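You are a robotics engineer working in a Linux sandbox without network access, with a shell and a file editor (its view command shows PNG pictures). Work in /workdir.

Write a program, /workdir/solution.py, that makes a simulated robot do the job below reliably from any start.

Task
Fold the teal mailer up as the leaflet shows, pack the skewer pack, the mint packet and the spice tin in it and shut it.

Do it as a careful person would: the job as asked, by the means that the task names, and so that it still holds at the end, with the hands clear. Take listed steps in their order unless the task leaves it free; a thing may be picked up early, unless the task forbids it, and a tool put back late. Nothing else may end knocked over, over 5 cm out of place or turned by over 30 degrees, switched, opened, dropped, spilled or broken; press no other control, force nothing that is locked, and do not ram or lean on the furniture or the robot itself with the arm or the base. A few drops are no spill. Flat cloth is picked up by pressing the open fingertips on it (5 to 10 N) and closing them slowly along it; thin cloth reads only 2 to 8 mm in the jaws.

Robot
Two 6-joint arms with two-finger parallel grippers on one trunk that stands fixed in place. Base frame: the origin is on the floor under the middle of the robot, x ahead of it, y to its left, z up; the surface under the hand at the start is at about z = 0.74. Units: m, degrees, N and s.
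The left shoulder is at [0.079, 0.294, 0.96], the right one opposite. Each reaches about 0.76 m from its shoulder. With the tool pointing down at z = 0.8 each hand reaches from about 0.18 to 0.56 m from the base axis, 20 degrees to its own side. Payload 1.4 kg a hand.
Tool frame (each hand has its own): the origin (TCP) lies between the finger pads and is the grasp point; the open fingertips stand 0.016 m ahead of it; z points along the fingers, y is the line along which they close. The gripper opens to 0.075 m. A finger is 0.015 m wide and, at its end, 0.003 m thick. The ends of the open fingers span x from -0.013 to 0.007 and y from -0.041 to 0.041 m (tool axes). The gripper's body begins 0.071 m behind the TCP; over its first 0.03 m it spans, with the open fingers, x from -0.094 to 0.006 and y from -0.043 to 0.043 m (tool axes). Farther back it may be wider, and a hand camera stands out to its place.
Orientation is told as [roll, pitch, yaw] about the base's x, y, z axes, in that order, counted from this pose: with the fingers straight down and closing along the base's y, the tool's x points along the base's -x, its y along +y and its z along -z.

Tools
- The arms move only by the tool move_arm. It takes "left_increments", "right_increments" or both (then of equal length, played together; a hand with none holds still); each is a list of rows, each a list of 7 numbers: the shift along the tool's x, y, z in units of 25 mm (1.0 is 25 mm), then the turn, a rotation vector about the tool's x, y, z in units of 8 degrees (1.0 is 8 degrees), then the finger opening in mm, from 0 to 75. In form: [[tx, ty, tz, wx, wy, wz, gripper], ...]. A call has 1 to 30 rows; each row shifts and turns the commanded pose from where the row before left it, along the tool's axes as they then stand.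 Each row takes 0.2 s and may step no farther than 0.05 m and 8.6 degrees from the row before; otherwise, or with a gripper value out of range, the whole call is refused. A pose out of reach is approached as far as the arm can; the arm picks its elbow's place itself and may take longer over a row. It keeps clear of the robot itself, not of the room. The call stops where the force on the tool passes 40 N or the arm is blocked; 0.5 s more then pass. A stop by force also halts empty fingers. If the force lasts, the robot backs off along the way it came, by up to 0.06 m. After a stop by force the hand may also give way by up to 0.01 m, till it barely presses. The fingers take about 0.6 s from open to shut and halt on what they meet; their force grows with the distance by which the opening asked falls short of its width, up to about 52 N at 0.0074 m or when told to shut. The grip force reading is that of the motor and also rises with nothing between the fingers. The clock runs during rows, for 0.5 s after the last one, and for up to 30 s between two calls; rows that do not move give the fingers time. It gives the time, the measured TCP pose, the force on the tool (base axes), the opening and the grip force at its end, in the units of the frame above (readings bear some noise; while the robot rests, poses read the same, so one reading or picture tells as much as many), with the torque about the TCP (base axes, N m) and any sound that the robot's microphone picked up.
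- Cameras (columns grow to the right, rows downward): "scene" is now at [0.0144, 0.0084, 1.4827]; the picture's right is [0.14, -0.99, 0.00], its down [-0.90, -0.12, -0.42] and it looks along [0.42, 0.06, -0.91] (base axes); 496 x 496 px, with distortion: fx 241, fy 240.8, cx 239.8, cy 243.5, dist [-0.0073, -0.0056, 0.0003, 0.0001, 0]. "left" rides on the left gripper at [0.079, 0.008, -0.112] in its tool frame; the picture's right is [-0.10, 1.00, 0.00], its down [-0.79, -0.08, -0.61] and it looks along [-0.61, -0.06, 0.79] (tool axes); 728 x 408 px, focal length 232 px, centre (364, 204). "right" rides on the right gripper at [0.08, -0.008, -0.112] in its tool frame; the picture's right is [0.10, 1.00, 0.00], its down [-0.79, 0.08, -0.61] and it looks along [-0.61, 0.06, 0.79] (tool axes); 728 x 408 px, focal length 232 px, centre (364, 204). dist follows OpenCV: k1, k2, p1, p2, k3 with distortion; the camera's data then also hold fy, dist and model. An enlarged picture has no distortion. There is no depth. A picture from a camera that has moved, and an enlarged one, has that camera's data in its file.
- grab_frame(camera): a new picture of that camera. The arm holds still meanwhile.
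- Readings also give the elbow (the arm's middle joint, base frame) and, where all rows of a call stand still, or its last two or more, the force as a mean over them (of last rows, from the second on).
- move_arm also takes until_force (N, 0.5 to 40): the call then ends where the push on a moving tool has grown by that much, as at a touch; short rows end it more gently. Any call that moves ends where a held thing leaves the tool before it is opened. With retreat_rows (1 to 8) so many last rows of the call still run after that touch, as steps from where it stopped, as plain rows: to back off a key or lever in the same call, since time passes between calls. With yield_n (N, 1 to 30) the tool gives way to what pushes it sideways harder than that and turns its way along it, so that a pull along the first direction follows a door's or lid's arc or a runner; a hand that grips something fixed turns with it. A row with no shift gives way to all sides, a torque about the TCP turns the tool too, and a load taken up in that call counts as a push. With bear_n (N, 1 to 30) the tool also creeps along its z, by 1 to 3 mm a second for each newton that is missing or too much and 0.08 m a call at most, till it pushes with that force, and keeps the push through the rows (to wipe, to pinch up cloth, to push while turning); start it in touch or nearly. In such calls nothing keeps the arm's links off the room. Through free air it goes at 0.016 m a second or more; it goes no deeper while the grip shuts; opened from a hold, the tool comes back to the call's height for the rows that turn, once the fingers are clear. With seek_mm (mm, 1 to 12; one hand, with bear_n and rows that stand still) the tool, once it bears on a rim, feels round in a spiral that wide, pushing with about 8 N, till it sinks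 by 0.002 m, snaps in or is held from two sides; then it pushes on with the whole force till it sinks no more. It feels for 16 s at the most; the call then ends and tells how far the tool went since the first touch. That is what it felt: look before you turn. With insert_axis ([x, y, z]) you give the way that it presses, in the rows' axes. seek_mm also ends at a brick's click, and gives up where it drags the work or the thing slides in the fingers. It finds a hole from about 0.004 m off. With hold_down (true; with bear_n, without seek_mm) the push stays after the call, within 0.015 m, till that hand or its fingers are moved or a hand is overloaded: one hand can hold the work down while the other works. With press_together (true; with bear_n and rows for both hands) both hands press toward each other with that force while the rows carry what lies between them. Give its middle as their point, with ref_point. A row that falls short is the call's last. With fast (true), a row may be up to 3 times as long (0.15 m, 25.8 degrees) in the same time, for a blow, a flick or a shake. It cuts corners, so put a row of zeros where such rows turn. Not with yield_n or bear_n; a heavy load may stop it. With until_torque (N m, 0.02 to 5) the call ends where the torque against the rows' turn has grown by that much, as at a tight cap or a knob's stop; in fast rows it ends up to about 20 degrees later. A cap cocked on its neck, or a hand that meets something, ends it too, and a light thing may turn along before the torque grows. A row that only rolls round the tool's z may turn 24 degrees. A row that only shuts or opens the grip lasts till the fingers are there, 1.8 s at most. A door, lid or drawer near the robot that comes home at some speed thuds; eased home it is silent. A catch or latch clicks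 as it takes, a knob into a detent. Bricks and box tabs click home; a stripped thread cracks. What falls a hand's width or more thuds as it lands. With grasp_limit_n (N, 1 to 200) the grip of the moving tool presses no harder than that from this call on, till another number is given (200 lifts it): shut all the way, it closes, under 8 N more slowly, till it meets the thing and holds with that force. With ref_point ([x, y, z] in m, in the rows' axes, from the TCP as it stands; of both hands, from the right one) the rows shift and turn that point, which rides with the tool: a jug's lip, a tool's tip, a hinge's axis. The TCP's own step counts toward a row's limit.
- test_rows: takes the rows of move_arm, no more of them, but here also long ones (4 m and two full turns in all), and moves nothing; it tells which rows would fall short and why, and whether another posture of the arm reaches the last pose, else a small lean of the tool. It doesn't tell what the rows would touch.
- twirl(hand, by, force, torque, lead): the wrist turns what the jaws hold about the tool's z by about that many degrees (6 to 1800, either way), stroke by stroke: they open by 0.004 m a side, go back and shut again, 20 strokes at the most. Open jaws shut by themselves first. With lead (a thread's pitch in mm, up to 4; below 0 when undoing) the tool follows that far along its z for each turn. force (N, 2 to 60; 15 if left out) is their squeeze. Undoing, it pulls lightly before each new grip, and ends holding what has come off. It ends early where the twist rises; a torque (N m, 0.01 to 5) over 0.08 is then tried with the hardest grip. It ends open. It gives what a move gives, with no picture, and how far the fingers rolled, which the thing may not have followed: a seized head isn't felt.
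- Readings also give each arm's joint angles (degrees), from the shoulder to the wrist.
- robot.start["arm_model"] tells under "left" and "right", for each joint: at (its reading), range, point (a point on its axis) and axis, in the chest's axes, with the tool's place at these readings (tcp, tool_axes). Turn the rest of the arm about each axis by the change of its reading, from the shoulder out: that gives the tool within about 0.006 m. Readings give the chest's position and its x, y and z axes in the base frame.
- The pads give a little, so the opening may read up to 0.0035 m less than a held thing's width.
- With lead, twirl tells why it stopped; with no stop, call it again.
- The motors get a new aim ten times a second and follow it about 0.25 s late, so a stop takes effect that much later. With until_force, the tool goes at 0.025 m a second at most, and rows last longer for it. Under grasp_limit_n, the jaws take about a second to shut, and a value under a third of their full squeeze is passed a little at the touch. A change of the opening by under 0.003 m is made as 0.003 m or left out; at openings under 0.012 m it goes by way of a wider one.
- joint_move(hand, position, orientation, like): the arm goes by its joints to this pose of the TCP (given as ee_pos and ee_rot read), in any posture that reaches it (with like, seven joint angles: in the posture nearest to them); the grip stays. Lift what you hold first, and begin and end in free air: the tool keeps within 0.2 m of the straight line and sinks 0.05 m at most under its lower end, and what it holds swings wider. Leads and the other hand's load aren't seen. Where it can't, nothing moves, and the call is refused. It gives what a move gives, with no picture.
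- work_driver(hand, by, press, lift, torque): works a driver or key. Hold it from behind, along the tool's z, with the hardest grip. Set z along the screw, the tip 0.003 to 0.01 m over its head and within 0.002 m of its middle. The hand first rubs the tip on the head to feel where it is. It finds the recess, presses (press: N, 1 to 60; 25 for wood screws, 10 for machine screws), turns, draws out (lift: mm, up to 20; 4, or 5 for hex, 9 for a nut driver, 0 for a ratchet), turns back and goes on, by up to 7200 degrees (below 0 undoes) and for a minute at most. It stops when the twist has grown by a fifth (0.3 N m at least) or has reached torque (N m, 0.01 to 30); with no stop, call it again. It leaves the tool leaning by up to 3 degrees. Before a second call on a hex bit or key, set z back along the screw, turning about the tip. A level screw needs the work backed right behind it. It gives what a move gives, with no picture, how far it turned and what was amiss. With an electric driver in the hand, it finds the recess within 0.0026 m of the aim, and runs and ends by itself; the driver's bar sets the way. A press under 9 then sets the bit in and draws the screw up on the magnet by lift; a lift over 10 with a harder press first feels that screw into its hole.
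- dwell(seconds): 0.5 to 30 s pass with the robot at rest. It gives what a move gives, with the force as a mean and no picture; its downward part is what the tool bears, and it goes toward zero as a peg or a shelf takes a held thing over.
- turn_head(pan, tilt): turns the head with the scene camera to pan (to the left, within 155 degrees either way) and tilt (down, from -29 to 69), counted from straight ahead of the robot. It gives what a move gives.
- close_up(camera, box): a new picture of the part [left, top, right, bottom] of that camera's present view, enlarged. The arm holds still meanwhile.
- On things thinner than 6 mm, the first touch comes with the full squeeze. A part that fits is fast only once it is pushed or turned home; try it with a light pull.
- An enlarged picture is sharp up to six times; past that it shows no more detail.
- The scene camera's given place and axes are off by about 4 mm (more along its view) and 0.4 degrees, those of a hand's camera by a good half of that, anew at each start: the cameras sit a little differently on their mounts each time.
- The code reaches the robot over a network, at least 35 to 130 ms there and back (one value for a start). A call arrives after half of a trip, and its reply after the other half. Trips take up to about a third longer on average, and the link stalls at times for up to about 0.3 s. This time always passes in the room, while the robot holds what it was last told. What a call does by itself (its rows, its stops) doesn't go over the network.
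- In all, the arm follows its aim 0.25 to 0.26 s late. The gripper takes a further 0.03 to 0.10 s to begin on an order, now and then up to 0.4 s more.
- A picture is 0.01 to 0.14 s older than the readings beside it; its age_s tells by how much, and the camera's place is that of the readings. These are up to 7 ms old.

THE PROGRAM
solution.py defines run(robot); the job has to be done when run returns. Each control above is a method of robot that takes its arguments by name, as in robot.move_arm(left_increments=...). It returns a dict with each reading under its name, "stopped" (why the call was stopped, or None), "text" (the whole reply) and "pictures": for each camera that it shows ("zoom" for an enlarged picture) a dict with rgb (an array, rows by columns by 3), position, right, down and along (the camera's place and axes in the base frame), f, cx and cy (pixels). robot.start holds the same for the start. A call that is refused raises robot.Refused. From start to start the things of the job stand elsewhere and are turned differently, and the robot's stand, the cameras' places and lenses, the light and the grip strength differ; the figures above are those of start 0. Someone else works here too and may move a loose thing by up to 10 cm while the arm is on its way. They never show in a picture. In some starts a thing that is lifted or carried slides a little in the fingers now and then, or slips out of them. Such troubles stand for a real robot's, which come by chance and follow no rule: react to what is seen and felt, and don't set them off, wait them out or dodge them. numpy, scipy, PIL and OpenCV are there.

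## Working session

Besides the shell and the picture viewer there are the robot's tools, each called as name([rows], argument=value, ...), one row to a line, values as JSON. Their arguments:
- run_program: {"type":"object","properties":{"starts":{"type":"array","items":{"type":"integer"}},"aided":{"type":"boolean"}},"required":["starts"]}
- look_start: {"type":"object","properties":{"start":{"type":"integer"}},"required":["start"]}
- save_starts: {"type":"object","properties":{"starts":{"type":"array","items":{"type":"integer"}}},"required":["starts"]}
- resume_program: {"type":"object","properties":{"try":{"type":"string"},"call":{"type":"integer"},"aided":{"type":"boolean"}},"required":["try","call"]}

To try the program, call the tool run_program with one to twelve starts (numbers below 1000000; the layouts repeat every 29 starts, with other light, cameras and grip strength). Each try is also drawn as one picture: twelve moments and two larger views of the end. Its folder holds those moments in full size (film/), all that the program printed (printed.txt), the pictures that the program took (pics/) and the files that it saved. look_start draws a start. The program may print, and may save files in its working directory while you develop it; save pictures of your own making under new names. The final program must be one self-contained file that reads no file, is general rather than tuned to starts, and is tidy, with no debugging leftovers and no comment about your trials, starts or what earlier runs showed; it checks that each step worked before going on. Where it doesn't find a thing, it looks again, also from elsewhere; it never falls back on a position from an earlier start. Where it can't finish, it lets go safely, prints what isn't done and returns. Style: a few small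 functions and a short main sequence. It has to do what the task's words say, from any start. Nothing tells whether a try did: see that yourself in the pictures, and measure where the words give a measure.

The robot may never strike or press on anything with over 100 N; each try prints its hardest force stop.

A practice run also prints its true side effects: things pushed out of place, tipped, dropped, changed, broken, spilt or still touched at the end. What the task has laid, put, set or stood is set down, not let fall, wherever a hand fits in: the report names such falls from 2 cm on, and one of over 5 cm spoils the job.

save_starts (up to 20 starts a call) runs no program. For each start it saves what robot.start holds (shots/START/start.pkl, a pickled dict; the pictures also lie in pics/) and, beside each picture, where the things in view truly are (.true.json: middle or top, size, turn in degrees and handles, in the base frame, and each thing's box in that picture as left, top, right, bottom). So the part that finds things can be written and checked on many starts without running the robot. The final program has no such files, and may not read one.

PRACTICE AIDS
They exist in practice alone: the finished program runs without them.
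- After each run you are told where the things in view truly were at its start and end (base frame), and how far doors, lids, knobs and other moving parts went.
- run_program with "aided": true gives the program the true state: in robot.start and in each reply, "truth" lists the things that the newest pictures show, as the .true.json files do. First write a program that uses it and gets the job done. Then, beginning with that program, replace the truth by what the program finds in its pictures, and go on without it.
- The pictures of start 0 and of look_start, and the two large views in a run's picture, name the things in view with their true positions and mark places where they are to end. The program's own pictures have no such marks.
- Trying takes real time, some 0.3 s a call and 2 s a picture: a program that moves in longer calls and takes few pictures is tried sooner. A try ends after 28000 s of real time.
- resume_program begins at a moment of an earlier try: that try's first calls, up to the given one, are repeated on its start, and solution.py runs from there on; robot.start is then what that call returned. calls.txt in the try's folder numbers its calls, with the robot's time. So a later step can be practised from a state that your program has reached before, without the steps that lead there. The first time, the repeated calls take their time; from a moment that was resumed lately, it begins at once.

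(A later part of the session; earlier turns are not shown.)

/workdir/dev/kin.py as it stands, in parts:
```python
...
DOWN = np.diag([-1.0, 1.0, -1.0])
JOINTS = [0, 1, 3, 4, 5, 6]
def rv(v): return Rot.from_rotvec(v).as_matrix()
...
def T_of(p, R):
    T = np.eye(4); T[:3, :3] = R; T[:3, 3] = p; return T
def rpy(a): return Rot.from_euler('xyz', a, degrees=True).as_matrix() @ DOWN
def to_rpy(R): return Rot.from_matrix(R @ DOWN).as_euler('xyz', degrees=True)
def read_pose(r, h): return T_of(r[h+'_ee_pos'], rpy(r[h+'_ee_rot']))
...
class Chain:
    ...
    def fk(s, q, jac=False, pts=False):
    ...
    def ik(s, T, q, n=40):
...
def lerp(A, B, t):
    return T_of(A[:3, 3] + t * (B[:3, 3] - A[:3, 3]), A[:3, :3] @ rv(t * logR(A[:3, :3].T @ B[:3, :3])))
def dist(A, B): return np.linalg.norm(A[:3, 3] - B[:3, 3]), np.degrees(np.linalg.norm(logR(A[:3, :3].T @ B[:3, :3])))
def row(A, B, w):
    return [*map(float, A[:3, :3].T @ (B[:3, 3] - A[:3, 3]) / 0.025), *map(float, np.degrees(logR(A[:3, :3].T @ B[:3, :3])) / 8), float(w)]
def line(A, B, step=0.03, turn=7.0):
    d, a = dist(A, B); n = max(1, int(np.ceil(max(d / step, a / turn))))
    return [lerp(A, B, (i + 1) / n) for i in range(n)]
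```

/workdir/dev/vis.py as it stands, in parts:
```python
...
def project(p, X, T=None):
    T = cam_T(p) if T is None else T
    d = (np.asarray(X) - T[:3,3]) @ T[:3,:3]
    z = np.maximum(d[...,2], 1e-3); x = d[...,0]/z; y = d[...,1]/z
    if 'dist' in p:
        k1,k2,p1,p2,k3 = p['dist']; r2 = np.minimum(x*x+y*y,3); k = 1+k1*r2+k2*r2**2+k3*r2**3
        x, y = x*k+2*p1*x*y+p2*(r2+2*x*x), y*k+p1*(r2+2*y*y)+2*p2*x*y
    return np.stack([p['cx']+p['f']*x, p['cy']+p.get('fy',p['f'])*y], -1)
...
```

View /tmp/m.png

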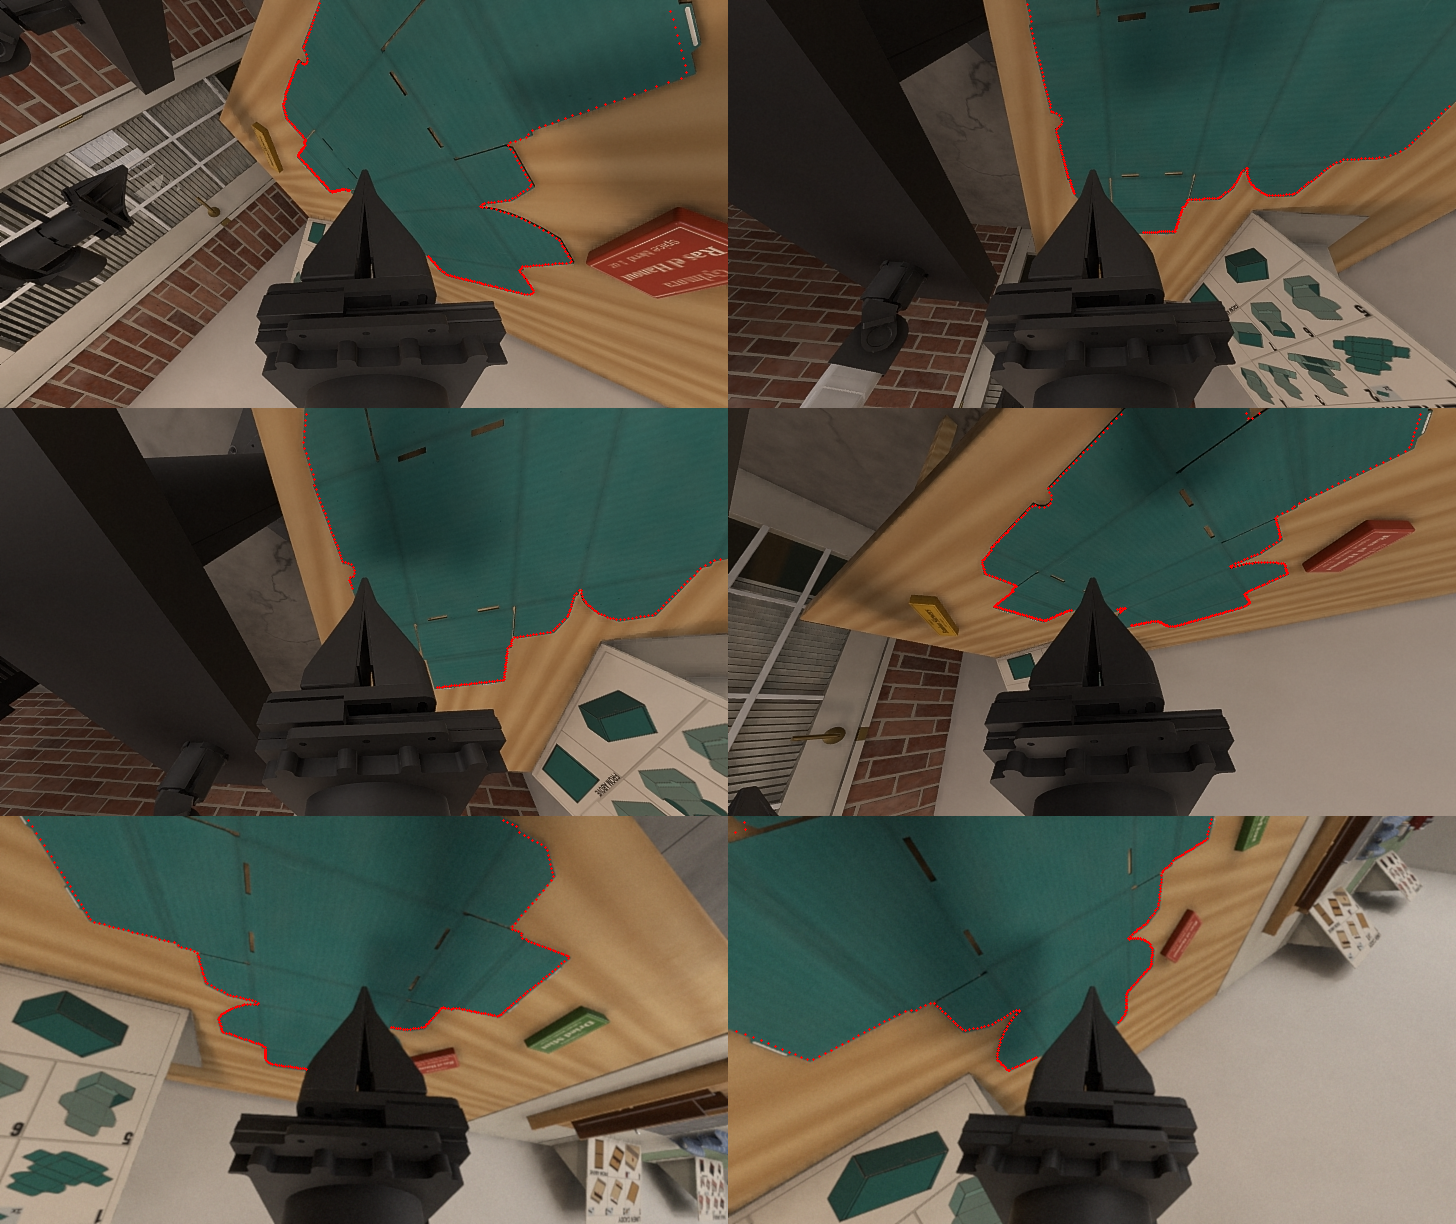

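```bash
cd /workdir; cat > dev/an5.py <<'E'
import sys; sys.path.insert(0,'dev')
from kin import *
np.set_printoptions(precision=2,suppress=True,linewidth=200)
res=pickle.load(open('/tmp/res.pkl','rb'))
def grav(ch,q):
    T,P=ch.fk(q,pts=True); _,J=ch.fk(q,True); A=J[3:].T
    coms=[(1,(P[1]+P[2])/2,1.2),(2,(P[2]+P[3])/2,1.0),(3,P[4],0.45),(4,P[5],0.4),(5,(P[5]*.6+T[:3,3]*.4),0.6)]
    return np.array([sum(np.cross(c-P[j],[0,0,-9.81*m])@A[j] for k,c,m in coms if k>=j) for j in range(6)])
for run in ['005_start0','005_start5']:
    st=pickle.load(open(f'runs/{run}/log.pkl','rb'))[0][1]
    for h in ('left','right'):
        ch=Chain(st,h); R=[r for r in res if r[0]==run and r[1]==h]
        W=np.array([1,1,1,.15,.15,.15])*1000
        for mode in (0,1,2):
            A=[];b=[]
            for _,_,r,x in R:
                q=np.radians(r[h+'_joint angles'])[JOINTS]; T,J=ch.fk(q,True); g=grav(ch,q)
                cols=[J]
                if mode>=1:
                    Rm=T[:3,:3]; cols.append(np.block([[Rm,0*Rm],[0*Rm,Rm]]))
                if mode>=2: cols.append((J*g)[:,1:5]*0.1)
                A.append(np.hstack(cols)*W[:,None]); b.append(x*W)
            A=np.vstack(A); b=np.concatenate(b)
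            lam=np.r_[[20]*6,[500]*3,[250]*3,[30]*4][:A.shape[1]]
            s=np.linalg.lstsq(np.vstack([A,np.diag(lam)]),np.r_[b,0*lam],rcond=None)[0]
            e=(b-A@s).reshape(-1,6)/W
            print(run,h,mode,np.degrees(s[:6]),s[6:9]*1000,np.degrees(s[9:]),'rms mm',e[:,:3].std(0)*1000,'deg',np.degrees(e[:,3:].std(0)))
E
python3 dev/an5.py
```

```text
005_start0 left 0 [ 0.82 -3.55  5.26 -5.98  0.34 -0.52] [] [] rms mm [1.89 3.06 3.44] deg [0.25 0.27 0.26]
005_start0 left 1 [ 0.97 -1.89  3.45 -5.59  0.31 -0.48] [ 6.08 -1.58 -3.61] [-0.25 -0.55  0.02] rms mm [1.56 2.07 2.52] deg [0.29 0.28 0.32]
005_start0 left 2 [ 0.93 -4.53  5.28 -5.84  0.2  -0.47] [ 4.96 -1.03 -2.63] [-0.32 -0.38  0.01  2.21 -2.49  0.95  2.47] rms mm [1.5  2.06 1.4 ] deg [0.32 0.4  0.3 ]
005_start0 right 0 [ 0.6  -1.65  2.81 -2.22  1.68  2.3 ] [] [] rms mm [1.84 1.5  1.  ] deg [0.32 0.34 0.34]
005_start0 right 1 [ 0.68 -0.94  1.62 -1.61  1.6   2.34] [ 2.22 -1.12 -0.45] [ 0.05 -0.39  0.03] rms mm [1.21 1.33 0.99] deg [0.35 0.34 0.36]
005_start0 right 2 [ 0.67 -1.12  1.34 -1.61  1.6   2.34] [ 2.19 -1.07 -0.27] [ 0.03 -0.38  0.03  0.14  0.61  0.72  1.42] rms mm [1.21 1.31 0.98] deg [0.35 0.33 0.36]
005_start5 left 0 [ 0.64 -1.22  1.54 -2.06 -0.72 -2.13] [] [] rms mm [2.02 2.18 2.96] deg [0.38 0.29 0.29]
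005_start5 left 1 [ 0.4  -0.7   1.75 -2.64 -0.83 -2.36] [-0.35 -2.16 -4.64] [-0.22 -0.06  0.04] rms mm [1.98 1.71 2.69] deg [0.38 0.27 0.31]
005_start5 left 2 [ 0.38 -1.98  3.74 -2.8  -0.88 -2.37] [-0.88 -1.78 -4.14] [-0.24  0.03  0.03  0.99 -3.17 -0.37  1.42] rms mm [1.96 1.62 2.32] deg [0.44 0.28 0.3 ]
005_start5 right 0 [ 0.62 -4.49  6.05 -5.18  1.41  3.5 ] [] [] rms mm [2.93 3.04 2.84] deg [0.44 0.74 0.28]
005_start5 right 1 [ 0.74 -3.23  4.67 -4.73  1.43  3.53] [ 3.36 -0.13 -3.61] [-0.01 -0.6   0.02] rms mm [2.4  2.35 2.87] deg [0.39 0.7  0.36]
005_start5 right 2 [ 0.73 -0.99  4.32 -4.48  1.35  3.48] [ 3.84 -0.11 -3.69] [ 0.02 -0.66  0.02 -1.96 -0.09 -0.98  2.18] rms mm [2.29 2.35 2.67] deg [0.42 0.64 0.38]
```

```bash
cd /workdir; cat > dev/arm.py <<'E'
BAND = np.radians([0.35, 1.3, 1.0, 1.1, 0.85, 0.85])
STIFF = np.array([80., 80, 80, 10, 10, 10])
TIP = np.array([0.0, 0.0, 0.016])
class Unreachable(Exception): pass
class Arm:
    def __init__(s, start, side):
        s.side = side; s.sign = 1 if side == 'left' else -1
        s.chain = Chain(start, side); s.off = np.zeros(6); s.lean = np.zeros(6); s.band = BAND.copy()
        s.width = 1000 * start[side + '_width']; s.push = np.zeros(3)
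        s.read(start); s.resync()
    def read(s, r):
        s.reply = r; s.q = np.radians(r[s.side + '_joint angles'])[JOINTS]
        s.opening = r[s.side + '_width']; s.force = np.array(r[s.side + '_wrist_force'])
    def resync(s):
        s.cmd = read_pose(s.reply, s.side); s.aim = s.q.copy(); s.lean[:] = 0; s.push = np.zeros(3)
    def pose(s): return s.chain.fk(s.q + s.off)
    def goal(s): return s.chain.fk(s.aim + s.off)
    def joints(s, T, q=None):
        q, e = s.chain.ik(T, (s.aim if q is None else q) + s.off)
        q = q - s.off
        if e > 1e-3 or (q < s.chain.range[:, 0] + 0.03).any() or (q > s.chain.range[:, 1] - 0.03).any():
            raise Unreachable(f'{s.side} {T[:3,3].round(3)} {to_rpy(T[:3,:3]).round()} q {np.degrees(q).round()} e {e:.4f}')
        return q
    def command(s, q, push):
        s.lean = np.clip(s.lean + (q - s.aim) / np.radians(0.15), -1, 1); s.aim = q; s.push = push
        J = s.chain.fk(q, True)[1]
        return s.chain.fk(q + s.band * s.lean + J[:3].T @ push / STIFF)
class Rig:
    def __init__(s, robot):
        s.robot = robot; s.left = Arm(robot.start, 'left'); s.right = Arm(robot.start, 'right'); s.arms = [s.left, s.right]; s.last = robot.start
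    def take(s, r):
        s.last = r
        for a in s.arms: a.read(r)
        return r
    def play(s, tracks, **kw):
        """tracks: {arm: [(joints, width, push), ...]}"""
        n = max(map(len, tracks.values())); rows = {a: [] for a in tracks}
        for i in range(n):
            nxt = {}
            for a, t in tracks.items():
                q, a.width, push = t[min(i, len(t) - 1)]
                nxt[a] = a.command(q, push)
            k = max(len(line(a.cmd, T, 0.048, 8.4)) for a, T in nxt.items())
            for a, T in nxt.items():
                Ts = [lerp(a.cmd, T, j / k) for j in range(k + 1)]
                rows[a] += [row(A, B, a.width) for A, B in zip(Ts, Ts[1:])]; a.cmd = T
        for i in range(0, len(next(iter(rows.values()))), 30):
            r = s.take(s.robot.move_arm(**{a.side + '_increments': x[i:i + 30] for a, x in rows.items()}, **kw))
            short = [k for k in r if 'reach' in k]
            if r['stopped'] or short:
                print('STOP', r['stopped'], [(k, r[k]) for k in short])
                for a in tracks: a.resync()
                return False
        return True
    def track(s, arm, poses, width=None, push=(0, 0, 0), step=0.025, turn=6.0):
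        out = []; A = arm.goal(); q = arm.aim; width = arm.width if width is None else width
        for B in poses:
            for T in line(A, B, step, turn):
                q = arm.joints(T, q); out.append((q, width, np.array(push, float)))
            A = B
        return out
    def go(s, arm, *poses, **kw): return s.play({arm: s.track(arm, poses, **kw)})
def tool(p, z, x, tip=TIP):
    """pose with the tool point `tip` at p, fingers along z, camera side toward x"""
    z = np.array(z, float) / np.linalg.norm(z); x = np.array(x, float); x = x - z * (x @ z); x /= np.linalg.norm(x)
    R = np.array([x, np.cross(z, x), z]).T
    return T_of(np.array(p) - R @ tip, R)
E
cat > dev/e2.py <<'E'
def run(robot):
    rng = np.random.default_rng(1); g = Rig(robot); log = []
    g.go(g.left, T_of([0.3, 0.3, 0.9], DOWN))
    for a in g.arms:
        s = a.sign
        for k in range(12):
            T = T_of([rng.uniform(.25, .42), s*rng.uniform(.15, .25), rng.uniform(.8, .9)], rpy([-s*rng.uniform(-10, 45), rng.uniform(-35, 0), -s*rng.uniform(-20, 80)]))
            for j in range(4):
                try:
                    p0 = a.q.copy(); g.go(a, T, step=0.025 if j == 0 else 0.005)
                except Unreachable as e: print(e); break
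                log.append((a.side, j, p0, a.q.copy(), a.aim.copy(), a.cmd.copy(), a.lean.copy(), g.last))
                T = T_of(T[:3, 3] + rng.normal(0, .012 if j<2 else 0.002, 3), T[:3, :3])
    pickle.dump((robot.start,log), open('log.pkl', 'wb'))
E
cat dev/kin.py dev/arm.py dev/e2.py > solution.py
```

```text
(no output)
```

run_program(starts=[3,4,6])

```text
start 3: the program ran to its end; ended at 134 s after 93 calls; force stops 0; side effects: none; picture: runs/006_start3/film.png
truly, at the start (base frame, m): teal mailer middle [0.454, 0.123, 0.741], turned -147.0 degrees; skewer pack middle [0.453, -0.275, 0.748], turned 40.0 degrees; teal mailer inside top [0.456, 0.12, 0.743], turned -147.0 degrees; mint packet middle [0.371, 0.418, 0.748], turned -121.0 degrees; spice tin middle [0.523, 0.49, 0.748], turned 145.0 degrees; teal mailer right inner wall middle [0.273, 0.005, 0.741], turned to -0.0 degrees (shut 90.0, open 0.0); teal mailer right wall top middle [0.305, 0.026, 0.741], turned to -0.0 degrees (shut 90.0, open 0.0); teal mailer right outer wall middle [0.337, 0.047, 0.741], turned to -0.0 degrees (shut 90.0, open 0.0); teal mailer right back ear middle [0.4, -0.027, 0.741], turned to 0.0 degrees (shut 90.0, open 0.0); teal mailer right front ear middle [0.294, 0.133, 0.741], turned to -0.0 degrees (shut 90.0, open 0.0); teal mailer right lid wing middle [0.46, -0.103, 0.741], turned to 0.0 degrees (shut 90.0, open 0.0); teal mailer front wall middle [0.4, 0.204, 0.741], turned to 0.0 degrees (shut 90.0, open 0.0); teal mailer back wall middle [0.507, 0.042, 0.741], turned to -0.0 degrees (shut 90.0, open 0.0); teal mailer left front ear middle [0.508, 0.273, 0.741], turned to -0.0 degrees (shut 90.0, open 0.0); teal mailer lid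 middle [0.559, -0.037, 0.741], turned to -0.0 degrees (shut 90.0, open 0.0); teal mailer left outer wall middle [0.57, 0.2, 0.741], turned to 0.0 degrees (shut 90.0, open 0.0)
truly, at the end (base frame, m): teal mailer middle [0.454, 0.123, 0.741], turned -147.0 degrees; skewer pack middle [0.53, -0.302, 0.748], turned 40.0 degrees; teal mailer inside top [0.456, 0.12, 0.743], turned -147.0 degrees; mint packet middle [0.371, 0.418, 0.748], turned -121.0 degrees; spice tin middle [0.523, 0.49, 0.748], turned 145.0 degrees; teal mailer front wall middle [0.4, 0.204, 0.741], turned to 0.0 degrees (shut 90.0, open 0.0); teal mailer right front ear middle [0.294, 0.133, 0.741], turned to -0.0 degrees (shut 90.0, open 0.0); teal mailer right lid wing middle [0.46, -0.103, 0.741], turned to 0.0 degrees (shut 90.0, open 0.0); teal mailer left front ear middle [0.508, 0.273, 0.741], turned to -0.0 degrees (shut 90.0, open 0.0); teal mailer right back ear middle [0.4, -0.027, 0.741], turned to 0.0 degrees (shut 90.0, open 0.0); teal mailer right inner wall middle [0.273, 0.005, 0.741], turned to -0.0 degrees (shut 90.0, open 0.0); teal mailer right outer wall middle [0.337, 0.047, 0.741], turned to -0.0 degrees (shut 90.0, open 0.0); teal mailer right wall top middle [0.305, 0.026, 0.741], turned to -0.0 degrees (shut 90.0, open 0.0); teal mailer left outer wall middle [0.57, 0.2, 0.741], turned to 0.0 degrees (shut 90.0, open 0.0); teal mailer back wall middle [0.507, 0.042, 0.741], turned to -0.0 degrees (shut 90.0, open 0.0); teal mailer left wall top middle [0.602, 0.221, 0.741], turned to 0.0 degrees (shut 90.0, open 0.0)
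truly, parts that move: teal mailer right inner wall turns from 90 (shut) to 0 (open) degrees: -0 at the start, -0 to -0 on the way, -0 at the end; teal mailer right wall top turns from 90 (shut) to 0 (open) degrees: -0 at the start, -0 to -0 on the way, -0 at the end; teal mailer right outer wall turns from 90 (shut) to 0 (open) degrees: -0 at the start, -0 to -0 on the way, -0 at the end; teal mailer right back ear turns from 90 (shut) to 0 (open) degrees: 0 at the start, 0 to 0 on the way, 0 at the end; teal mailer right front ear turns from 90 (shut) to 0 (open) degrees: -0 at the start, -0 to -0 on the way, -0 at the end; teal mailer right lid wing turns from 90 (shut) to 0 (open) degrees: 0 at the start, 0 to 0 on the way, 0 at the end; teal mailer front wall turns from 90 (shut) to 0 (open) degrees: 0 at the start, 0 to 0 on the way, 0 at the end; teal mailer back wall turns from 90 (shut) to 0 (open) degrees: -0 at the start, -0 to -0 on the way, -0 at the end
STOP None [('left hand out of reach, approached as far as the arm can', "row 1 (row 1: the arm would meet the robot's body; short by 0.003 m and 0.0 degrees)")]
STOP None [('left hand out of reach, approached as far as the arm can', "row 1 (row 1: the arm would meet the robot's body; short by 0.013 m and 1.0 degrees)")]
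STOP None [('left hand out of reach, approached as far as the arm can', "row 1 (row 1: the arm would meet the robot's body; short by 0.014 m and 1.0 degrees)")]
left [0.404 0.152 0.83 ] [-45. -26. -65.] q [ 11.  61.  59.  88.  48. -77.] e 0.0175

start 4: the program ran to its end; ended at 137 s after 93 calls; force stops 0; side effects: none; picture: runs/006_start4/film.png
truly, at the start (base frame, m): teal mailer middle [0.422, 0.166, 0.741], turned -91.0 degrees; skewer pack middle [0.426, -0.286, 0.748], turned 159.0 degrees; teal mailer inside top [0.426, 0.166, 0.743], turned -91.0 degrees; mint packet middle [0.247, 0.558, 0.748], turned -118.0 degrees; spice tin middle [0.267, 0.382, 0.748], turned -159.0 degrees; teal mailer right front ear middle [0.325, 0.039, 0.741], turned to -0.0 degrees (shut 90.0, open 0.0); teal mailer right outer wall middle [0.421, 0.027, 0.741], turned to 0.0 degrees (shut 90.0, open 0.0); teal mailer front wall middle [0.325, 0.167, 0.741], turned to 0.0 degrees (shut 90.0, open 0.0); teal mailer right wall top middle [0.421, -0.012, 0.741], turned to 0.0 degrees (shut 90.0, open 0.0); teal mailer right inner wall middle [0.42, -0.05, 0.741], turned to 0.0 degrees (shut 90.0, open 0.0); teal mailer left front ear middle [0.328, 0.294, 0.741], turned to -0.0 degrees (shut 90.0, open 0.0); teal mailer left wall top middle [0.424, 0.344, 0.741], turned to 0.0 degrees (shut 90.0, open 0.0); teal mailer left outer wall middle [0.423, 0.305, 0.741], turned to 0.0 degrees (shut 90.0, open 0.0); teal mailer left inner wall middle [0.424, 0.382, 0.741], turned to 0.0 degrees (shut 90.0, open 0.0); teal mailer right back ear middle [0.517, 0.037, 0.741], turned to 0.0 degrees (shut 90.0, open 0.0); teal mailer back wall middle [0.519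, 0.165, 0.741], turned to -0.0 degrees (shut 90.0, open 0.0)
truly, at the end (base frame, m): teal mailer middle [0.422, 0.166, 0.741], turned -91.0 degrees; skewer pack middle [0.426, -0.286, 0.748], turned 159.0 degrees; teal mailer inside top [0.426, 0.166, 0.743], turned -91.0 degrees; mint packet middle [0.247, 0.558, 0.748], turned -118.0 degrees; spice tin middle [0.267, 0.382, 0.748], turned -159.0 degrees; teal mailer front wall middle [0.325, 0.167, 0.741], turned to 0.0 degrees (shut 90.0, open 0.0); teal mailer left front ear middle [0.328, 0.294, 0.741], turned to -0.0 degrees (shut 90.0, open 0.0); teal mailer left outer wall middle [0.423, 0.305, 0.741], turned to 0.0 degrees (shut 90.0, open 0.0); teal mailer left wall top middle [0.424, 0.344, 0.741], turned to 0.0 degrees (shut 90.0, open 0.0); teal mailer right inner wall middle [0.42, -0.05, 0.741], turned to 0.0 degrees (shut 90.0, open 0.0); teal mailer back wall middle [0.519, 0.165, 0.741], turned to -0.0 degrees (shut 90.0, open 0.0); teal mailer left inner wall middle [0.424, 0.382, 0.741], turned to 0.0 degrees (shut 90.0, open 0.0); teal mailer right wall top middle [0.421, -0.012, 0.741], turned to 0.0 degrees (shut 90.0, open 0.0); teal mailer left back ear middle [0.519, 0.293, 0.741], turned to 0.0 degrees (shut 90.0, open 0.0); teal mailer right front ear middle [0.325, 0.039, 0.741], turned to -0.0 degrees (shut 90.0, open 0.0); teal mailer right outer wall middle [0.421, 0.027, 0.741], turned to 0.0 degrees (shut 90.0, open 0.0)
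truly, parts that move: teal mailer right front ear turns from 90 (shut) to 0 (open) degrees: -0 at the start, -0 to -0 on the way, -0 at the end; teal mailer right outer wall turns from 90 (shut) to 0 (open) degrees: 0 at the start, 0 to 0 on the way, 0 at the end; teal mailer front wall turns from 90 (shut) to 0 (open) degrees: 0 at the start, 0 to 0 on the way, 0 at the end; teal mailer right wall top turns from 90 (shut) to 0 (open) degrees: 0 at the start, 0 to 0 on the way, 0 at the end; teal mailer right inner wall turns from 90 (shut) to 0 (open) degrees: 0 at the start, 0 to 0 on the way, 0 at the end; teal mailer left front ear turns from 90 (shut) to 0 (open) degrees: -0 at the start, -0 to -0 on the way, -0 at the end; teal mailer left wall top turns from 90 (shut) to 0 (open) degrees: 0 at the start, 0 to 0 on the way, 0 at the end; teal mailer left outer wall turns from 90 (shut) to 0 (open) degrees: 0 at the start, 0 to 0 on the way, 0 at the end
STOP None [('left hand out of reach, approached as far as the arm can', "row 1 (row 1: the arm would meet the robot's body; short by 0.005 m and 1.0 degrees)")]
STOP None [('left hand out of reach, approached as far as the arm can', "row 1 (row 1: the arm would meet the robot's body; short by 0.012 m and 1.0 degrees)")]
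STOP None [('left hand out of reach, approached as far as the arm can', "row 2 (row 2: the arm would meet the robot's body; short by 0.003 m and 0.0 degrees)")]
STOP None [('left hand out of reach, approached as far as the arm can', 'row 7 (row 7: the arm would meet the other arm; short by 0.006 m and 2.0 degrees)')]
STOP None [('left hand out of reach, approached as far as the arm can', 'row 3 (row 3: the arm would meet the other arm; short by 0.005 m and 2.0 degrees)')]
STOP None [('left hand out of reach, approached as far as the arm can', 'row 1 (row 1: the arm would meet the other arm; short by 0.009 m and 2.0 degrees)')]
STOP None [('left hand out of reach, approached as far as the arm can', 'row 1 (row 1: the arm would meet the other arm; short by 0.006 m and 2.0 degrees)')]
left [0.404 0.152 0.83 ] [-45. -26. -65.] q [ 11.  61.  59.  88.  48. -77.] e 0.0180

start 6: the program ran to its end; ended at 133 s after 93 calls; force stops 0; side effects: none; picture: runs/006_start6/film.png
truly, at the start (base frame, m): teal mailer middle [0.46, -0.041, 0.741], turned 80.0 degrees; skewer pack middle [0.382, -0.5, 0.748], turned -1.0 degrees; teal mailer inside top [0.456, -0.041, 0.743], turned 80.0 degrees; mint packet middle [0.421, 0.279, 0.748], turned -42.0 degrees; spice tin middle [0.278, 0.358, 0.748], turned 36.0 degrees; teal mailer left back ear middle [0.343, -0.149, 0.741], turned to 0.0 degrees (shut 90.0, open 0.0); teal mailer right back ear middle [0.389, 0.102, 0.741], turned to 0.0 degrees (shut 90.0, open 0.0); teal mailer left outer wall middle [0.435, -0.178, 0.741], turned to 0.0 degrees (shut 90.0, open 0.0); teal mailer left wall top middle [0.428, -0.216, 0.741], turned to 0.0 degrees (shut 90.0, open 0.0); teal mailer right lid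 wing middle [0.292, 0.11, 0.741], turned to 0.0 degrees (shut 90.0, open 0.0); teal mailer left inner wall middle [0.421, -0.254, 0.741], turned to 0.0 degrees (shut 90.0, open 0.0); teal mailer left lid wing middle [0.249, -0.123, 0.741], turned to 0.0 degrees (shut 90.0, open 0.0); teal mailer back wall middle [0.365, -0.024, 0.741], turned to -0.0 degrees (shut 90.0, open 0.0); teal mailer right wall top middle [0.492, 0.134, 0.741], turned to 0.0 degrees (shut 90.0, open 0.0); teal mailer right inner wall middle [0.499, 0.171, 0.741], turned to 0.0 degrees (shut 90.0, open 0.0); teal mailer right outer wall middle [0.485, 0.095, 0.741], turned to 0.0 degrees (shut 90.0, open 0.0)
truly, at the end (base frame, m): teal mailer middle [0.46, -0.041, 0.741], turned 80.0 degrees; skewer pack middle [0.382, -0.5, 0.748], turned -1.0 degrees; teal mailer inside top [0.456, -0.041, 0.743], turned 80.0 degrees; mint packet middle [0.421, 0.279, 0.748], turned -42.0 degrees; spice tin middle [0.278, 0.358, 0.748], turned 36.0 degrees; teal mailer left back ear middle [0.343, -0.149, 0.741], turned to 0.0 degrees (shut 90.0, open 0.0); teal mailer left lid wing middle [0.249, -0.123, 0.741], turned to 0.0 degrees (shut 90.0, open 0.0); teal mailer left outer wall middle [0.435, -0.178, 0.741], turned to 0.0 degrees (shut 90.0, open 0.0); teal mailer left wall top middle [0.428, -0.216, 0.741], turned to 0.0 degrees (shut 90.0, open 0.0); teal mailer left inner wall middle [0.421, -0.254, 0.741], turned to 0.0 degrees (shut 90.0, open 0.0); teal mailer right back ear middle [0.389, 0.102, 0.741], turned to 0.0 degrees (shut 90.0, open 0.0); teal mailer back wall middle [0.365, -0.024, 0.741], turned to -0.0 degrees (shut 90.0, open 0.0); teal mailer right lid wing middle [0.292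, 0.11, 0.741], turned to 0.0 degrees (shut 90.0, open 0.0); teal mailer right inner wall middle [0.499, 0.171, 0.741], turned to 0.0 degrees (shut 90.0, open 0.0); teal mailer lid middle [0.271, -0.006, 0.741], turned to -0.0 degrees (shut 90.0, open 0.0); teal mailer right wall top middle [0.492, 0.134, 0.741], turned to 0.0 degrees (shut 90.0, open 0.0)
truly, parts that move: teal mailer left back ear turns from 90 (shut) to 0 (open) degrees: 0 at the start, 0 to 0 on the way, 0 at the end; teal mailer right back ear turns from 90 (shut) to 0 (open) degrees: 0 at the start, 0 to 0 on the way, 0 at the end; teal mailer left outer wall turns from 90 (shut) to 0 (open) degrees: 0 at the start, 0 to 0 on the way, 0 at the end; teal mailer left wall top turns from 90 (shut) to 0 (open) degrees: 0 at the start, 0 to 0 on the way, 0 at the end; teal mailer right lid wing turns from 90 (shut) to 0 (open) degrees: 0 at the start, 0 to 0 on the way, 0 at the end; teal mailer left inner wall turns from 90 (shut) to 0 (open) degrees: 0 at the start, 0 to 0 on the way, 0 at the end; teal mailer left lid wing turns from 90 (shut) to 0 (open) degrees: 0 at the start, 0 to 0 on the way, 0 at the end; teal mailer back wall turns from 90 (shut) to 0 (open) degrees: -0 at the start, -0 to -0 on the way, -0 at the end
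STOP None [('left hand out of reach, approached as far as the arm can', "row 1 (row 1: the arm would meet the robot's body; short by 0.004 m and 1.0 degrees)")]
STOP None [('left hand out of reach, approached as far as the arm can', "row 1 (row 1: the arm would meet the robot's body; short by 0.013 m and 1.0 degrees)")]
STOP None [('left hand out of reach, approached as far as the arm can', "row 1 (row 1: the arm would meet the robot's body; short by 0.01 m and 1.0 degrees)")]
left [0.404 0.152 0.83 ] [-45. -26. -65.] q [ 11.  61.  59.  88.  48. -77.] e 0.0178
```

```bash
cd /workdir; cat > dev/an6.py <<'E'
import sys,glob; sys.path.insert(0,'dev')
from kin import *
np.set_printoptions(precision=2,suppress=True,linewidth=200)
for run in sorted(glob.glob('runs/006*')):
    st,log=pickle.load(open(f'{run}/log.pkl','rb'))
    for h in ('left','right'):
        ch=Chain(st,h); L=[l for l in log if l[0]==h]; E=[];TA=[];S=[];PE=[];G=[];M=[]
        for _,j,p0,q,aim,cmd,lean,r in L:
            qc,_=ch.ik(cmd,q); T,J=ch.fk(q,True); E.append(qc-q); TA.append(J.T@np.r_[r[h+'_wrist_force'],r[h+'_wrist_torque']]); S.append(lean); M.append(np.abs(q-p0)>0.004)
            PE.append([j,*(1000*(T[:3,3]-ch.fk(aim)[:3,3]))]); G.append(q)
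        E,TA,S,PE,G,M=map(np.array,(E,TA,S,PE,G,M))
        print(run,h,len(L),'K',np.array([np.polyfit(E[:,j],TA[:,j],1)[0] for j in range(6)]))
        print('   pos',np.array([np.degrees(E[M[:,j]&(S[:,j]>.99),j]).mean() for j in range(6)]),'neg',np.array([np.degrees(E[M[:,j]&(S[:,j]<-.99),j]).mean() for j in range(6)]),'sd',np.array([np.degrees(E[M[:,j]&(S[:,j]<-.99),j]).std() for j in range(6)]))
        print('   err rms by j',[np.sqrt((PE[PE[:,0]==j,1:]**2).mean(0)) for j in range(4)])
E
python3 dev/an6.py
```

```text
runs/006_start3 left 44 K [-39.12  11.76 -65.75   1.     4.04  -4.66]
   pos [ 0.29  0.99 -0.02  1.84  1.    0.59] neg [-0.48 -1.11 -1.66 -0.28 -1.51 -1.22] sd [0.21 0.27 0.83 0.76 0.38 0.81]
   err rms by j [array([3.41, 1.3 , 4.73]), array([4.43, 1.41, 4.86]), array([3.03, 1.93, 4.28]), array([3.31, 1.92, 4.7 ])]
runs/006_start3 right 48 K [ -50.33   -3.92 -108.83   11.41    5.16   -6.3 ]
   pos [0.35 1.05 0.64 1.12 0.84 1.08] neg [-0.55 -1.21 -1.16 -1.   -1.08 -1.41] sd [0.21 0.25 0.22 0.4  0.29 0.58]
   err rms by j [array([3.15, 0.88, 2.59]), array([2.31, 1.15, 1.79]), array([2.65, 1.04, 1.96]), array([2.33, 1.04, 1.64])]
runs/006_start4 left 44 K [ -26.86   11.16 -105.02    8.7     2.96   -3.49]
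   pos [0.29 0.83 0.75 1.16 1.03 0.73] neg [-0.54 -1.01 -1.38 -0.85 -1.81 -1.35] sd [0.32 0.83 0.41 0.58 0.47 0.82]
   err rms by j [array([2.66, 2.19, 4.05]), array([2.91, 1.52, 3.58]), array([3.08, 1.97, 3.58]), array([2.47, 1.84, 4.23])]
runs/006_start4 right 48 K [ -56.25   -3.8  -114.74   12.12    3.78   -5.9 ]
   pos [0.38 1.05 0.59 1.26 0.89 1.19] neg [-0.53 -1.32 -1.1  -1.03 -1.2  -1.41] sd [0.19 0.24 0.22 0.37 0.31 0.6 ]
   err rms by j [array([3.55, 1.07, 2.88]), array([2.16, 0.88, 2.  ]), array([2.36, 0.96, 1.87]), array([2.9 , 0.89, 2.13])]
runs/006_start6 left 44 K [-29.76  12.11 -70.78   4.44   2.13  -4.19]
   pos [0.31 1.1  0.06 1.86 1.22 0.83] neg [-0.4  -0.97 -1.76 -0.35 -1.8  -1.75] sd [0.22 0.26 0.8  0.6  0.48 0.88]
   err rms by j [array([3.33, 2.63, 4.03]), array([3.78, 2.23, 4.05]), array([3.24, 2.61, 3.91]), array([2.96, 2.27, 3.97])]
runs/006_start6 right 48 K [ -47.11    0.91 -114.89    9.18    2.72   -5.54]
   pos [0.3  0.88 0.62 1.4  0.93 0.86] neg [-0.53 -1.23 -1.2  -1.   -1.07 -1.14] sd [0.14 0.29 0.18 0.45 0.35 0.52]
   err rms by j [array([4.04, 1.65, 3.32]), array([2.08, 0.8 , 2.4 ]), array([1.98, 0.75, 1.94]), array([2.13, 0.85, 2.06])]
```

```bash
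cd /workdir
python3 - <<'E'
import re
s=open('dev/arm.py').read()
s=s.replace("BAND = np.radians([0.35, 1.3, 1.0, 1.1, 0.85, 0.85])","BAND = np.radians([[0.32, 1.0, 0.65, 1.2, 0.9, 0.9], [-0.52, -1.2, -1.15, -1.0, -1.1, -1.2]])")
s=s.replace("""        s.reply = r; s.q = np.radians(r[s.side + '_joint angles'])[JOINTS]
""","""        s.reply = r; s.q = np.radians(r[s.side + '_joint angles'])[JOINTS]
""")
s=s.replace("s.cmd = read_pose(s.reply, s.side); s.aim = s.q.copy();","s.cmd = read_pose(s.reply, s.side); s.aim = s.q.copy(); s.sent = s.q.copy();")
s=s.replace("""        return s.chain.fk(q + s.band * s.lean + J[:3].T @ push / STIFF)""","""        s.sent = q + np.where(s.lean > 0, s.band[0], -s.band[1]) * s.lean + J[:3].T @ push / STIFF
        return s.chain.fk(s.sent)
    def learn(s, before):
        moved = s.q - before
        for j in range(6):
            k = int(s.lean[j] < 0); lag = s.sent[j] - s.q[j]
            if abs(s.lean[j]) == 1 and (moved[j] * s.lean[j] > 0.002 or (s.aim[j] - s.q[j]) * s.lean[j] > 0.002):
                s.band[k, j] = np.clip(lag, BAND[k, j] - 0.025, BAND[k, j] + 0.025)""")
s=s.replace("""def tool(p""","""    def reach(s, arm, *poses, tol=0.0012, **kw):
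        before = arm.q; ok = s.go(arm, *poses, **kw)
        for i in range(4):
            if not ok: break
            arm.learn(before); before = arm.q
            d, a = dist(arm.pose(), arm.goal())
            if d < tol and a < 0.8: break
            e = arm.aim - arm.q
            arm.lean = np.where(np.abs(e) > 0.0015, np.sign(e), arm.lean)
            ok = s.play({arm: [(arm.aim, arm.width, arm.push)]})
        return ok
def tool(p""")
open('dev/arm.py','w').write(s)
E
cat > dev/lab.py <<'E'
np.set_printoptions(precision=1, suppress=True, linewidth=200)
OFF0 = {'left': [0.82, -3.55, 5.26, -5.98, 0.34, -0.52], 'right': [0.6, -1.65, 2.81, -2.22, 1.68, 2.3]}
SHORT = {'front wall':'F','back wall':'B','lid':'LID','tuck flap':'TK','left front ear':'lfe','right front ear':'rfe','left back ear':'lbe','right back ear':'rbe','left outer wall':'lO','left wall top':'lT','left inner wall':'lI','right outer wall':'rO','right wall top':'rT','right inner wall':'rI','left lid wing':'lw','right lid wing':'rw'}
def truth(r): return {t['name'].replace('teal mailer ', ''): t for t in r.get('truth', [])}
def true_frame(r):
    t = truth(r)['teal mailer']; return T_of([*t['centre'][:2], 0.74], rv([0, 0, np.radians(t['yaw'] + 90)]))
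def say(g, tag, arm=None, M=None):
    T = truth(g.last); m = T.get('teal mailer', {})
    s = ' '.join(f"{SHORT[n]}={T[n]['now']:.0f}" for n in SHORT if n in T and abs(T[n]['now']) > 0.6)
    x = ''
    if arm is not None:
        P = arm.pose(); tip = P[:3, 3] + P[:3, :3] @ TIP; e = (P[:3, 3] - arm.goal()[:3, 3]) * 1000
        if M is not None: tip = M[:3, :3].T @ (tip - M[:3, 3]); e = M[:3, :3].T @ e
        x = f"tip {tip*1000} err {e} F {arm.force} w {arm.opening*1000:.1f}"
    snd = [(k, v) for k, v in g.last.items() if 'sound' in k or 'heard' in k]
    print(f"[{g.last.get('time_s')}] {tag}: {m.get('centre')} {m.get('yaw')} t{m.get('tilt')} {s} | {x} {snd or ''}")
def zoom(g, X, half=45, cam='scene'):
    p = g.robot.start['pictures']['scene'] if not hasattr(g, 'scene') else g.scene
    u, v = project(p, X)
    return g.robot.close_up(camera='scene', box=[int(u-half), int(v-half), int(u+half), int(v+half)])
E
cat > dev/e3.py <<'E'
def run(robot):
    g = Rig(robot); L, R = g.left, g.right
    for a in g.arms: a.off = np.radians(OFF0[a.side])
    M = true_frame(robot.start)
    P = lambda u, v, z: M[:3, :3] @ (np.array([u, v, z]) / 1000) + M[:3, 3]
    lo = np.array([0, -0.0215, 0.016])
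    zR = [0.1, 0.7, -0.7]; zL = [0.3, -0.4, -0.85]
    g.go(R, tool(P(0, -265, 60), zR, [-1, 0, 0], lo), width=40)
    g.go(L, tool(P(0, 30, 30), zL, [-1, 0, 0]), width=0)
    g.go(L, tool(P(0, 30, 3), zL, [-1, 0, 0]), push=[0, 0, -10], step=0.008); say(g, 'hold', L, M)
    g.reach(R, tool(P(0, -262, 10), zR, [-1, 0, 0], lo)); say(g, 'above', R, M)
    robot.grab_frame(camera='right')
    for z in (5, 2, 0, -2, -4):
        g.go(R, tool(P(0, -262, z), zR, [-1, 0, 0], lo), step=0.003); say(g, f'down {z}', R, M)
    for v in (-254, -250, -246, -242):
        g.go(R, tool(P(0, v, -2), zR, [-1, 0, 0], lo), step=0.003); say(g, f'in {v}', R, M)
    robot.close_up(camera='right', box=[240, 120, 420, 240])
    for a in (2, 4, 8, 12, 16, 20, 30, 40, 50):
        t = np.radians(a)
        g.go(R, tool(P(0, -103 - 139*np.cos(t), 139*np.sin(t)), zR, [-1, 0, 0], lo), step=0.004); say(g, f'up {a}', R, M)
        if a in (8, 30): robot.grab_frame(camera='right')
    g.go(R, tool(P(0, -270, 100), zR, [-1, 0, 0], lo)); say(g, 'away', R, M)
    g.take(robot.dwell(seconds=5)); say(g, 'later')
    robot.grab_frame(camera='right')
E
cat > b.sh <<'E'
#!/bin/bash
cd /workdir; cat dev/kin.py dev/arm.py dev/vis.py dev/lab.py "$@" > solution.py; python3 -m py_compile solution.py
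E
chmod +x b.sh; ./b.sh dev/e3.py
```

```text
(no output)
```

run_program(starts=[0], aided=true)

```text
start 0: the program ran to its end; ended at 39 s after 32 calls; force stops 0; side effects: kit box is still touched; picture: runs/007_start0/film.png
truly, at the start (base frame, m): teal mailer middle [0.424, 0.016, 0.741], turned -90.0 degrees; skewer pack middle [0.3, -0.295, 0.748], turned -112.0 degrees; teal mailer inside top [0.428, 0.016, 0.743], turned -90.0 degrees; mint packet middle [0.284, 0.262, 0.748], turned -157.0 degrees; spice tin middle [0.228, 0.411, 0.748], turned -64.0 degrees; teal mailer left front ear middle [0.329, 0.144, 0.741], turned to -0.0 degrees (shut 90.0, open 0.0); teal mailer front wall middle [0.327, 0.017, 0.741], turned to 0.0 degrees (shut 90.0, open 0.0); teal mailer right front ear middle [0.327, -0.111, 0.741], turned to -0.0 degrees (shut 90.0, open 0.0); teal mailer left wall top middle [0.425, 0.194, 0.741], turned to 0.0 degrees (shut 90.0, open 0.0); teal mailer left inner wall middle [0.425, 0.232, 0.741], turned to 0.0 degrees (shut 90.0, open 0.0); teal mailer left outer wall middle [0.425, 0.155, 0.741], turned to 0.0 degrees (shut 90.0, open 0.0); teal mailer right outer wall middle [0.423, -0.123, 0.741], turned to 0.0 degrees (shut 90.0, open 0.0); teal mailer right wall top middle [0.423, -0.162, 0.741], turned to 0.0 degrees (shut 90.0, open 0.0); teal mailer left back ear middle [0.52, 0.143, 0.741], turned to 0.0 degrees (shut 90.0, open 0.0); teal mailer right inner wall middle [0.422, -0.2, 0.741], turned to 0.0 degrees (shut 90.0, open 0.0); teal mailer right back ear middle [0.519, -0.112, 0.741], turned to 0.0 degrees (shut 90.0, open 0.0)
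truly, at the end (base frame, m): teal mailer middle [0.424, 0.015, 0.741], turned -90.0 degrees; skewer pack middle [0.3, -0.295, 0.748], turned -112.0 degrees; teal mailer inside top [0.428, 0.015, 0.743], turned -90.0 degrees; mint packet middle [0.284, 0.262, 0.748], turned -157.0 degrees; spice tin middle [0.228, 0.411, 0.748], turned -64.0 degrees; teal mailer front wall middle [0.327, 0.016, 0.741], turned to 0.0 degrees (shut 90.0, open 0.0); teal mailer left outer wall middle [0.425, 0.154, 0.741], turned to 0.0 degrees (shut 90.0, open 0.0); teal mailer left front ear middle [0.329, 0.143, 0.742], turned to 0.0 degrees (shut 90.0, open 0.0); teal mailer back wall middle [0.521, 0.015, 0.741], turned to 0.0 degrees (shut 90.0, open 0.0); teal mailer left wall top middle [0.425, 0.193, 0.742], turned to -0.0 degrees (shut 90.0, open 0.0); teal mailer right inner wall middle [0.423, -0.201, 0.742], turned to -0.0 degrees (shut 90.0, open 0.0); teal mailer left back ear middle [0.521, 0.142, 0.741], turned to 0.0 degrees (shut 90.0, open 0.0); teal mailer right wall top middle [0.423, -0.163, 0.742], turned to -0.0 degrees (shut 90.0, open 0.0); teal mailer left inner wall middle [0.425, 0.231, 0.742], turned to -0.0 degrees (shut 90.0, open 0.0); teal mailer right outer wall middle [0.423, -0.124, 0.742], turned to 0.0 degrees (shut 90.0, open 0.0); teal mailer right front ear middle [0.328, -0.112, 0.742], turned to 0.0 degrees (shut 90.0, open 0.0)
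truly, parts that move: teal mailer left front ear turns from 90 (shut) to 0 (open) degrees: -0 at the start, -0 to -0 on the way, 0 at the end; teal mailer front wall turns from 90 (shut) to 0 (open) degrees: 0 at the start, 0 to 0 on the way, 0 at the end; teal mailer right front ear turns from 90 (shut) to 0 (open) degrees: -0 at the start, -0 to -0 on the way, 0 at the end; teal mailer left wall top turns from 90 (shut) to 0 (open) degrees: 0 at the start, 0 to 0 on the way, -0 at the end; teal mailer left inner wall turns from 90 (shut) to 0 (open) degrees: 0 at the start, 0 to 0 on the way, -0 at the end; teal mailer left outer wall turns from 90 (shut) to 0 (open) degrees: 0 at the start, 0 to 0 on the way, 0 at the end; teal mailer right outer wall turns from 90 (shut) to 0 (open) degrees: 0 at the start, 0 to 0 on the way, 0 at the end; teal mailer right wall top turns from 90 (shut) to 0 (open) degrees: 0 at the start, 0 to 0 on the way, -0 at the end
: [0.424, 0.016, 0.741] -90.0 t0  | tip [  -0.2 -246.7   25.1] err [-0.1  0.1 -0.1] F [-8.   1.9  2.9] w 40.0 
[11.8] down 5: [0.424, 0.016, 0.741] -90.0 t0  | tip [   1.2 -247.2   20.8] err [ 1.2 -0.4  0.6] F [-8.3  2.4  3.7] w 40.0 
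[12.8] down 2: [0.424, 0.016, 0.741] -90.0 t0  | tip [   1.9 -247.1   18.8] err [ 1.9 -0.3  1.6] F [-7.2  1.9  2.5] w 40.0 
[13.6] down 0: [0.424, 0.016, 0.741] -90.0 t0  | tip [   2.2 -246.6   16.7] err [2.2 0.2 1.5] F [-5.4  0.4  2.8] w 40.0 
[14.3] down -2: [0.424, 0.016, 0.741] -90.0 t0  | tip [   3.3 -246.7   15.8] err [3.2 0.1 2.6] F [-6.1  1.   5.5] w 40.0 
[15.1] down -4: [0.424, 0.016, 0.741] -90.0 t0  | tip [   3.3 -246.7   15.8] err [3.2 0.1 4.6] F [-6.3  0.5  6.5] w 39.8 
[16.3] in -254: [0.424, 0.016, 0.741] -90.0 t0  | tip [   4.8 -245.3   16.9] err [ 4.6 -6.4  3.7] F [ 7.2 -8.7 -0.7] w 40.0 
[17.3] in -250: [0.424, 0.016, 0.741] -90.0 t0  | tip [   6.1 -241.4   16.8] err [ 5.7 -6.6  3.6] F [ 6.6 -7.2 -0.5] w 40.0 
[18.3] in -246: [0.424, 0.016, 0.741] -90.0 t0  | tip [   5.8 -238.5   16.6] err [ 5.4 -7.7  3.4] F [ 6.8 -5.1 -1.3] w 40.0 
[19.3] in -242: [0.424, 0.016, 0.741] -90.0 t0  | tip [   6.9 -234.7   17. ] err [ 6.5 -7.8  3.8] F [ 6.2 -6.2 -0.4] w 40.0 
[20.3] up 2: [0.424, 0.016, 0.741] -90.0 t0  | tip [   3.6 -232.5   17. ] err [ 3.4 -5.7 -3. ] F [ 6.6 -6.3 -4.8] w 40.3 
[21.3] up 4: [0.424, 0.016, 0.741] -90.0 t0  | tip [   0.1 -226.8   21.3] err [ 0.2 -0.2 -3.5] F [ 7.3 -1.9 -3.8] w 40.0 
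[22.5] up 8: [0.424, 0.016, 0.741] -90.0 t0  | tip [  -1.9 -226.5   29.6] err [-1.7 -1.1 -4.8] F [ 5.2 -2.9 -5. ] w 40.0 
[23.8] up 12: [0.424, 0.016, 0.741] -90.0 t0  | tip [  -3.6 -225.6   39. ] err [-3.3 -1.8 -5.1] F [ 3.2 -1.  -3.9] w 40.0 
[25.0] up 16: [0.424, 0.016, 0.741] -90.0 t0  | tip [  -4.1 -222.9   47.5] err [-3.9 -1.4 -6. ] F [ 1.9 -1.4 -4.6] w 40.0 
[26.2] up 20: [0.424, 0.016, 0.741] -90.0 t0  | tip [  -0.3 -218.9   59.2] err [-0.3 -0.5 -3.5] F [ 2.4 -1.9 -3.8] w 40.0 
[28.2] up 30: [0.424, 0.015, 0.741] -90.0 t0  | tip [  -0.8 -209.3   80.2] err [-0.6 -1.1 -4.4] F [-0.8 -1.4 -5.1] w 40.0 
[30.2] up 40: [0.424, 0.015, 0.741] -90.0 t0  | tip [  -0.1 -194.5  102.1] err [-0.1 -0.2 -2.4] F [-0.6 -1.6 -5.1] w 40.0 
[32.2] up 50: [0.424, 0.015, 0.741] -90.0 t0  | tip [  -0.8 -178.1  118.7] err [-0.8 -1.  -3. ] F [ 0.3 -1.7 -5.2] w 40.0 
[33.6] away: [0.424, 0.015, 0.741] -90.0 t0  | tip [   2.7 -257.8  114.6] err [ 2.6 -3.  -0.5] F [-8.1  4.3 -0.2] w 40.0 
[39.2] later: [0.424, 0.015, 0.741] -90.0 t0  |
```

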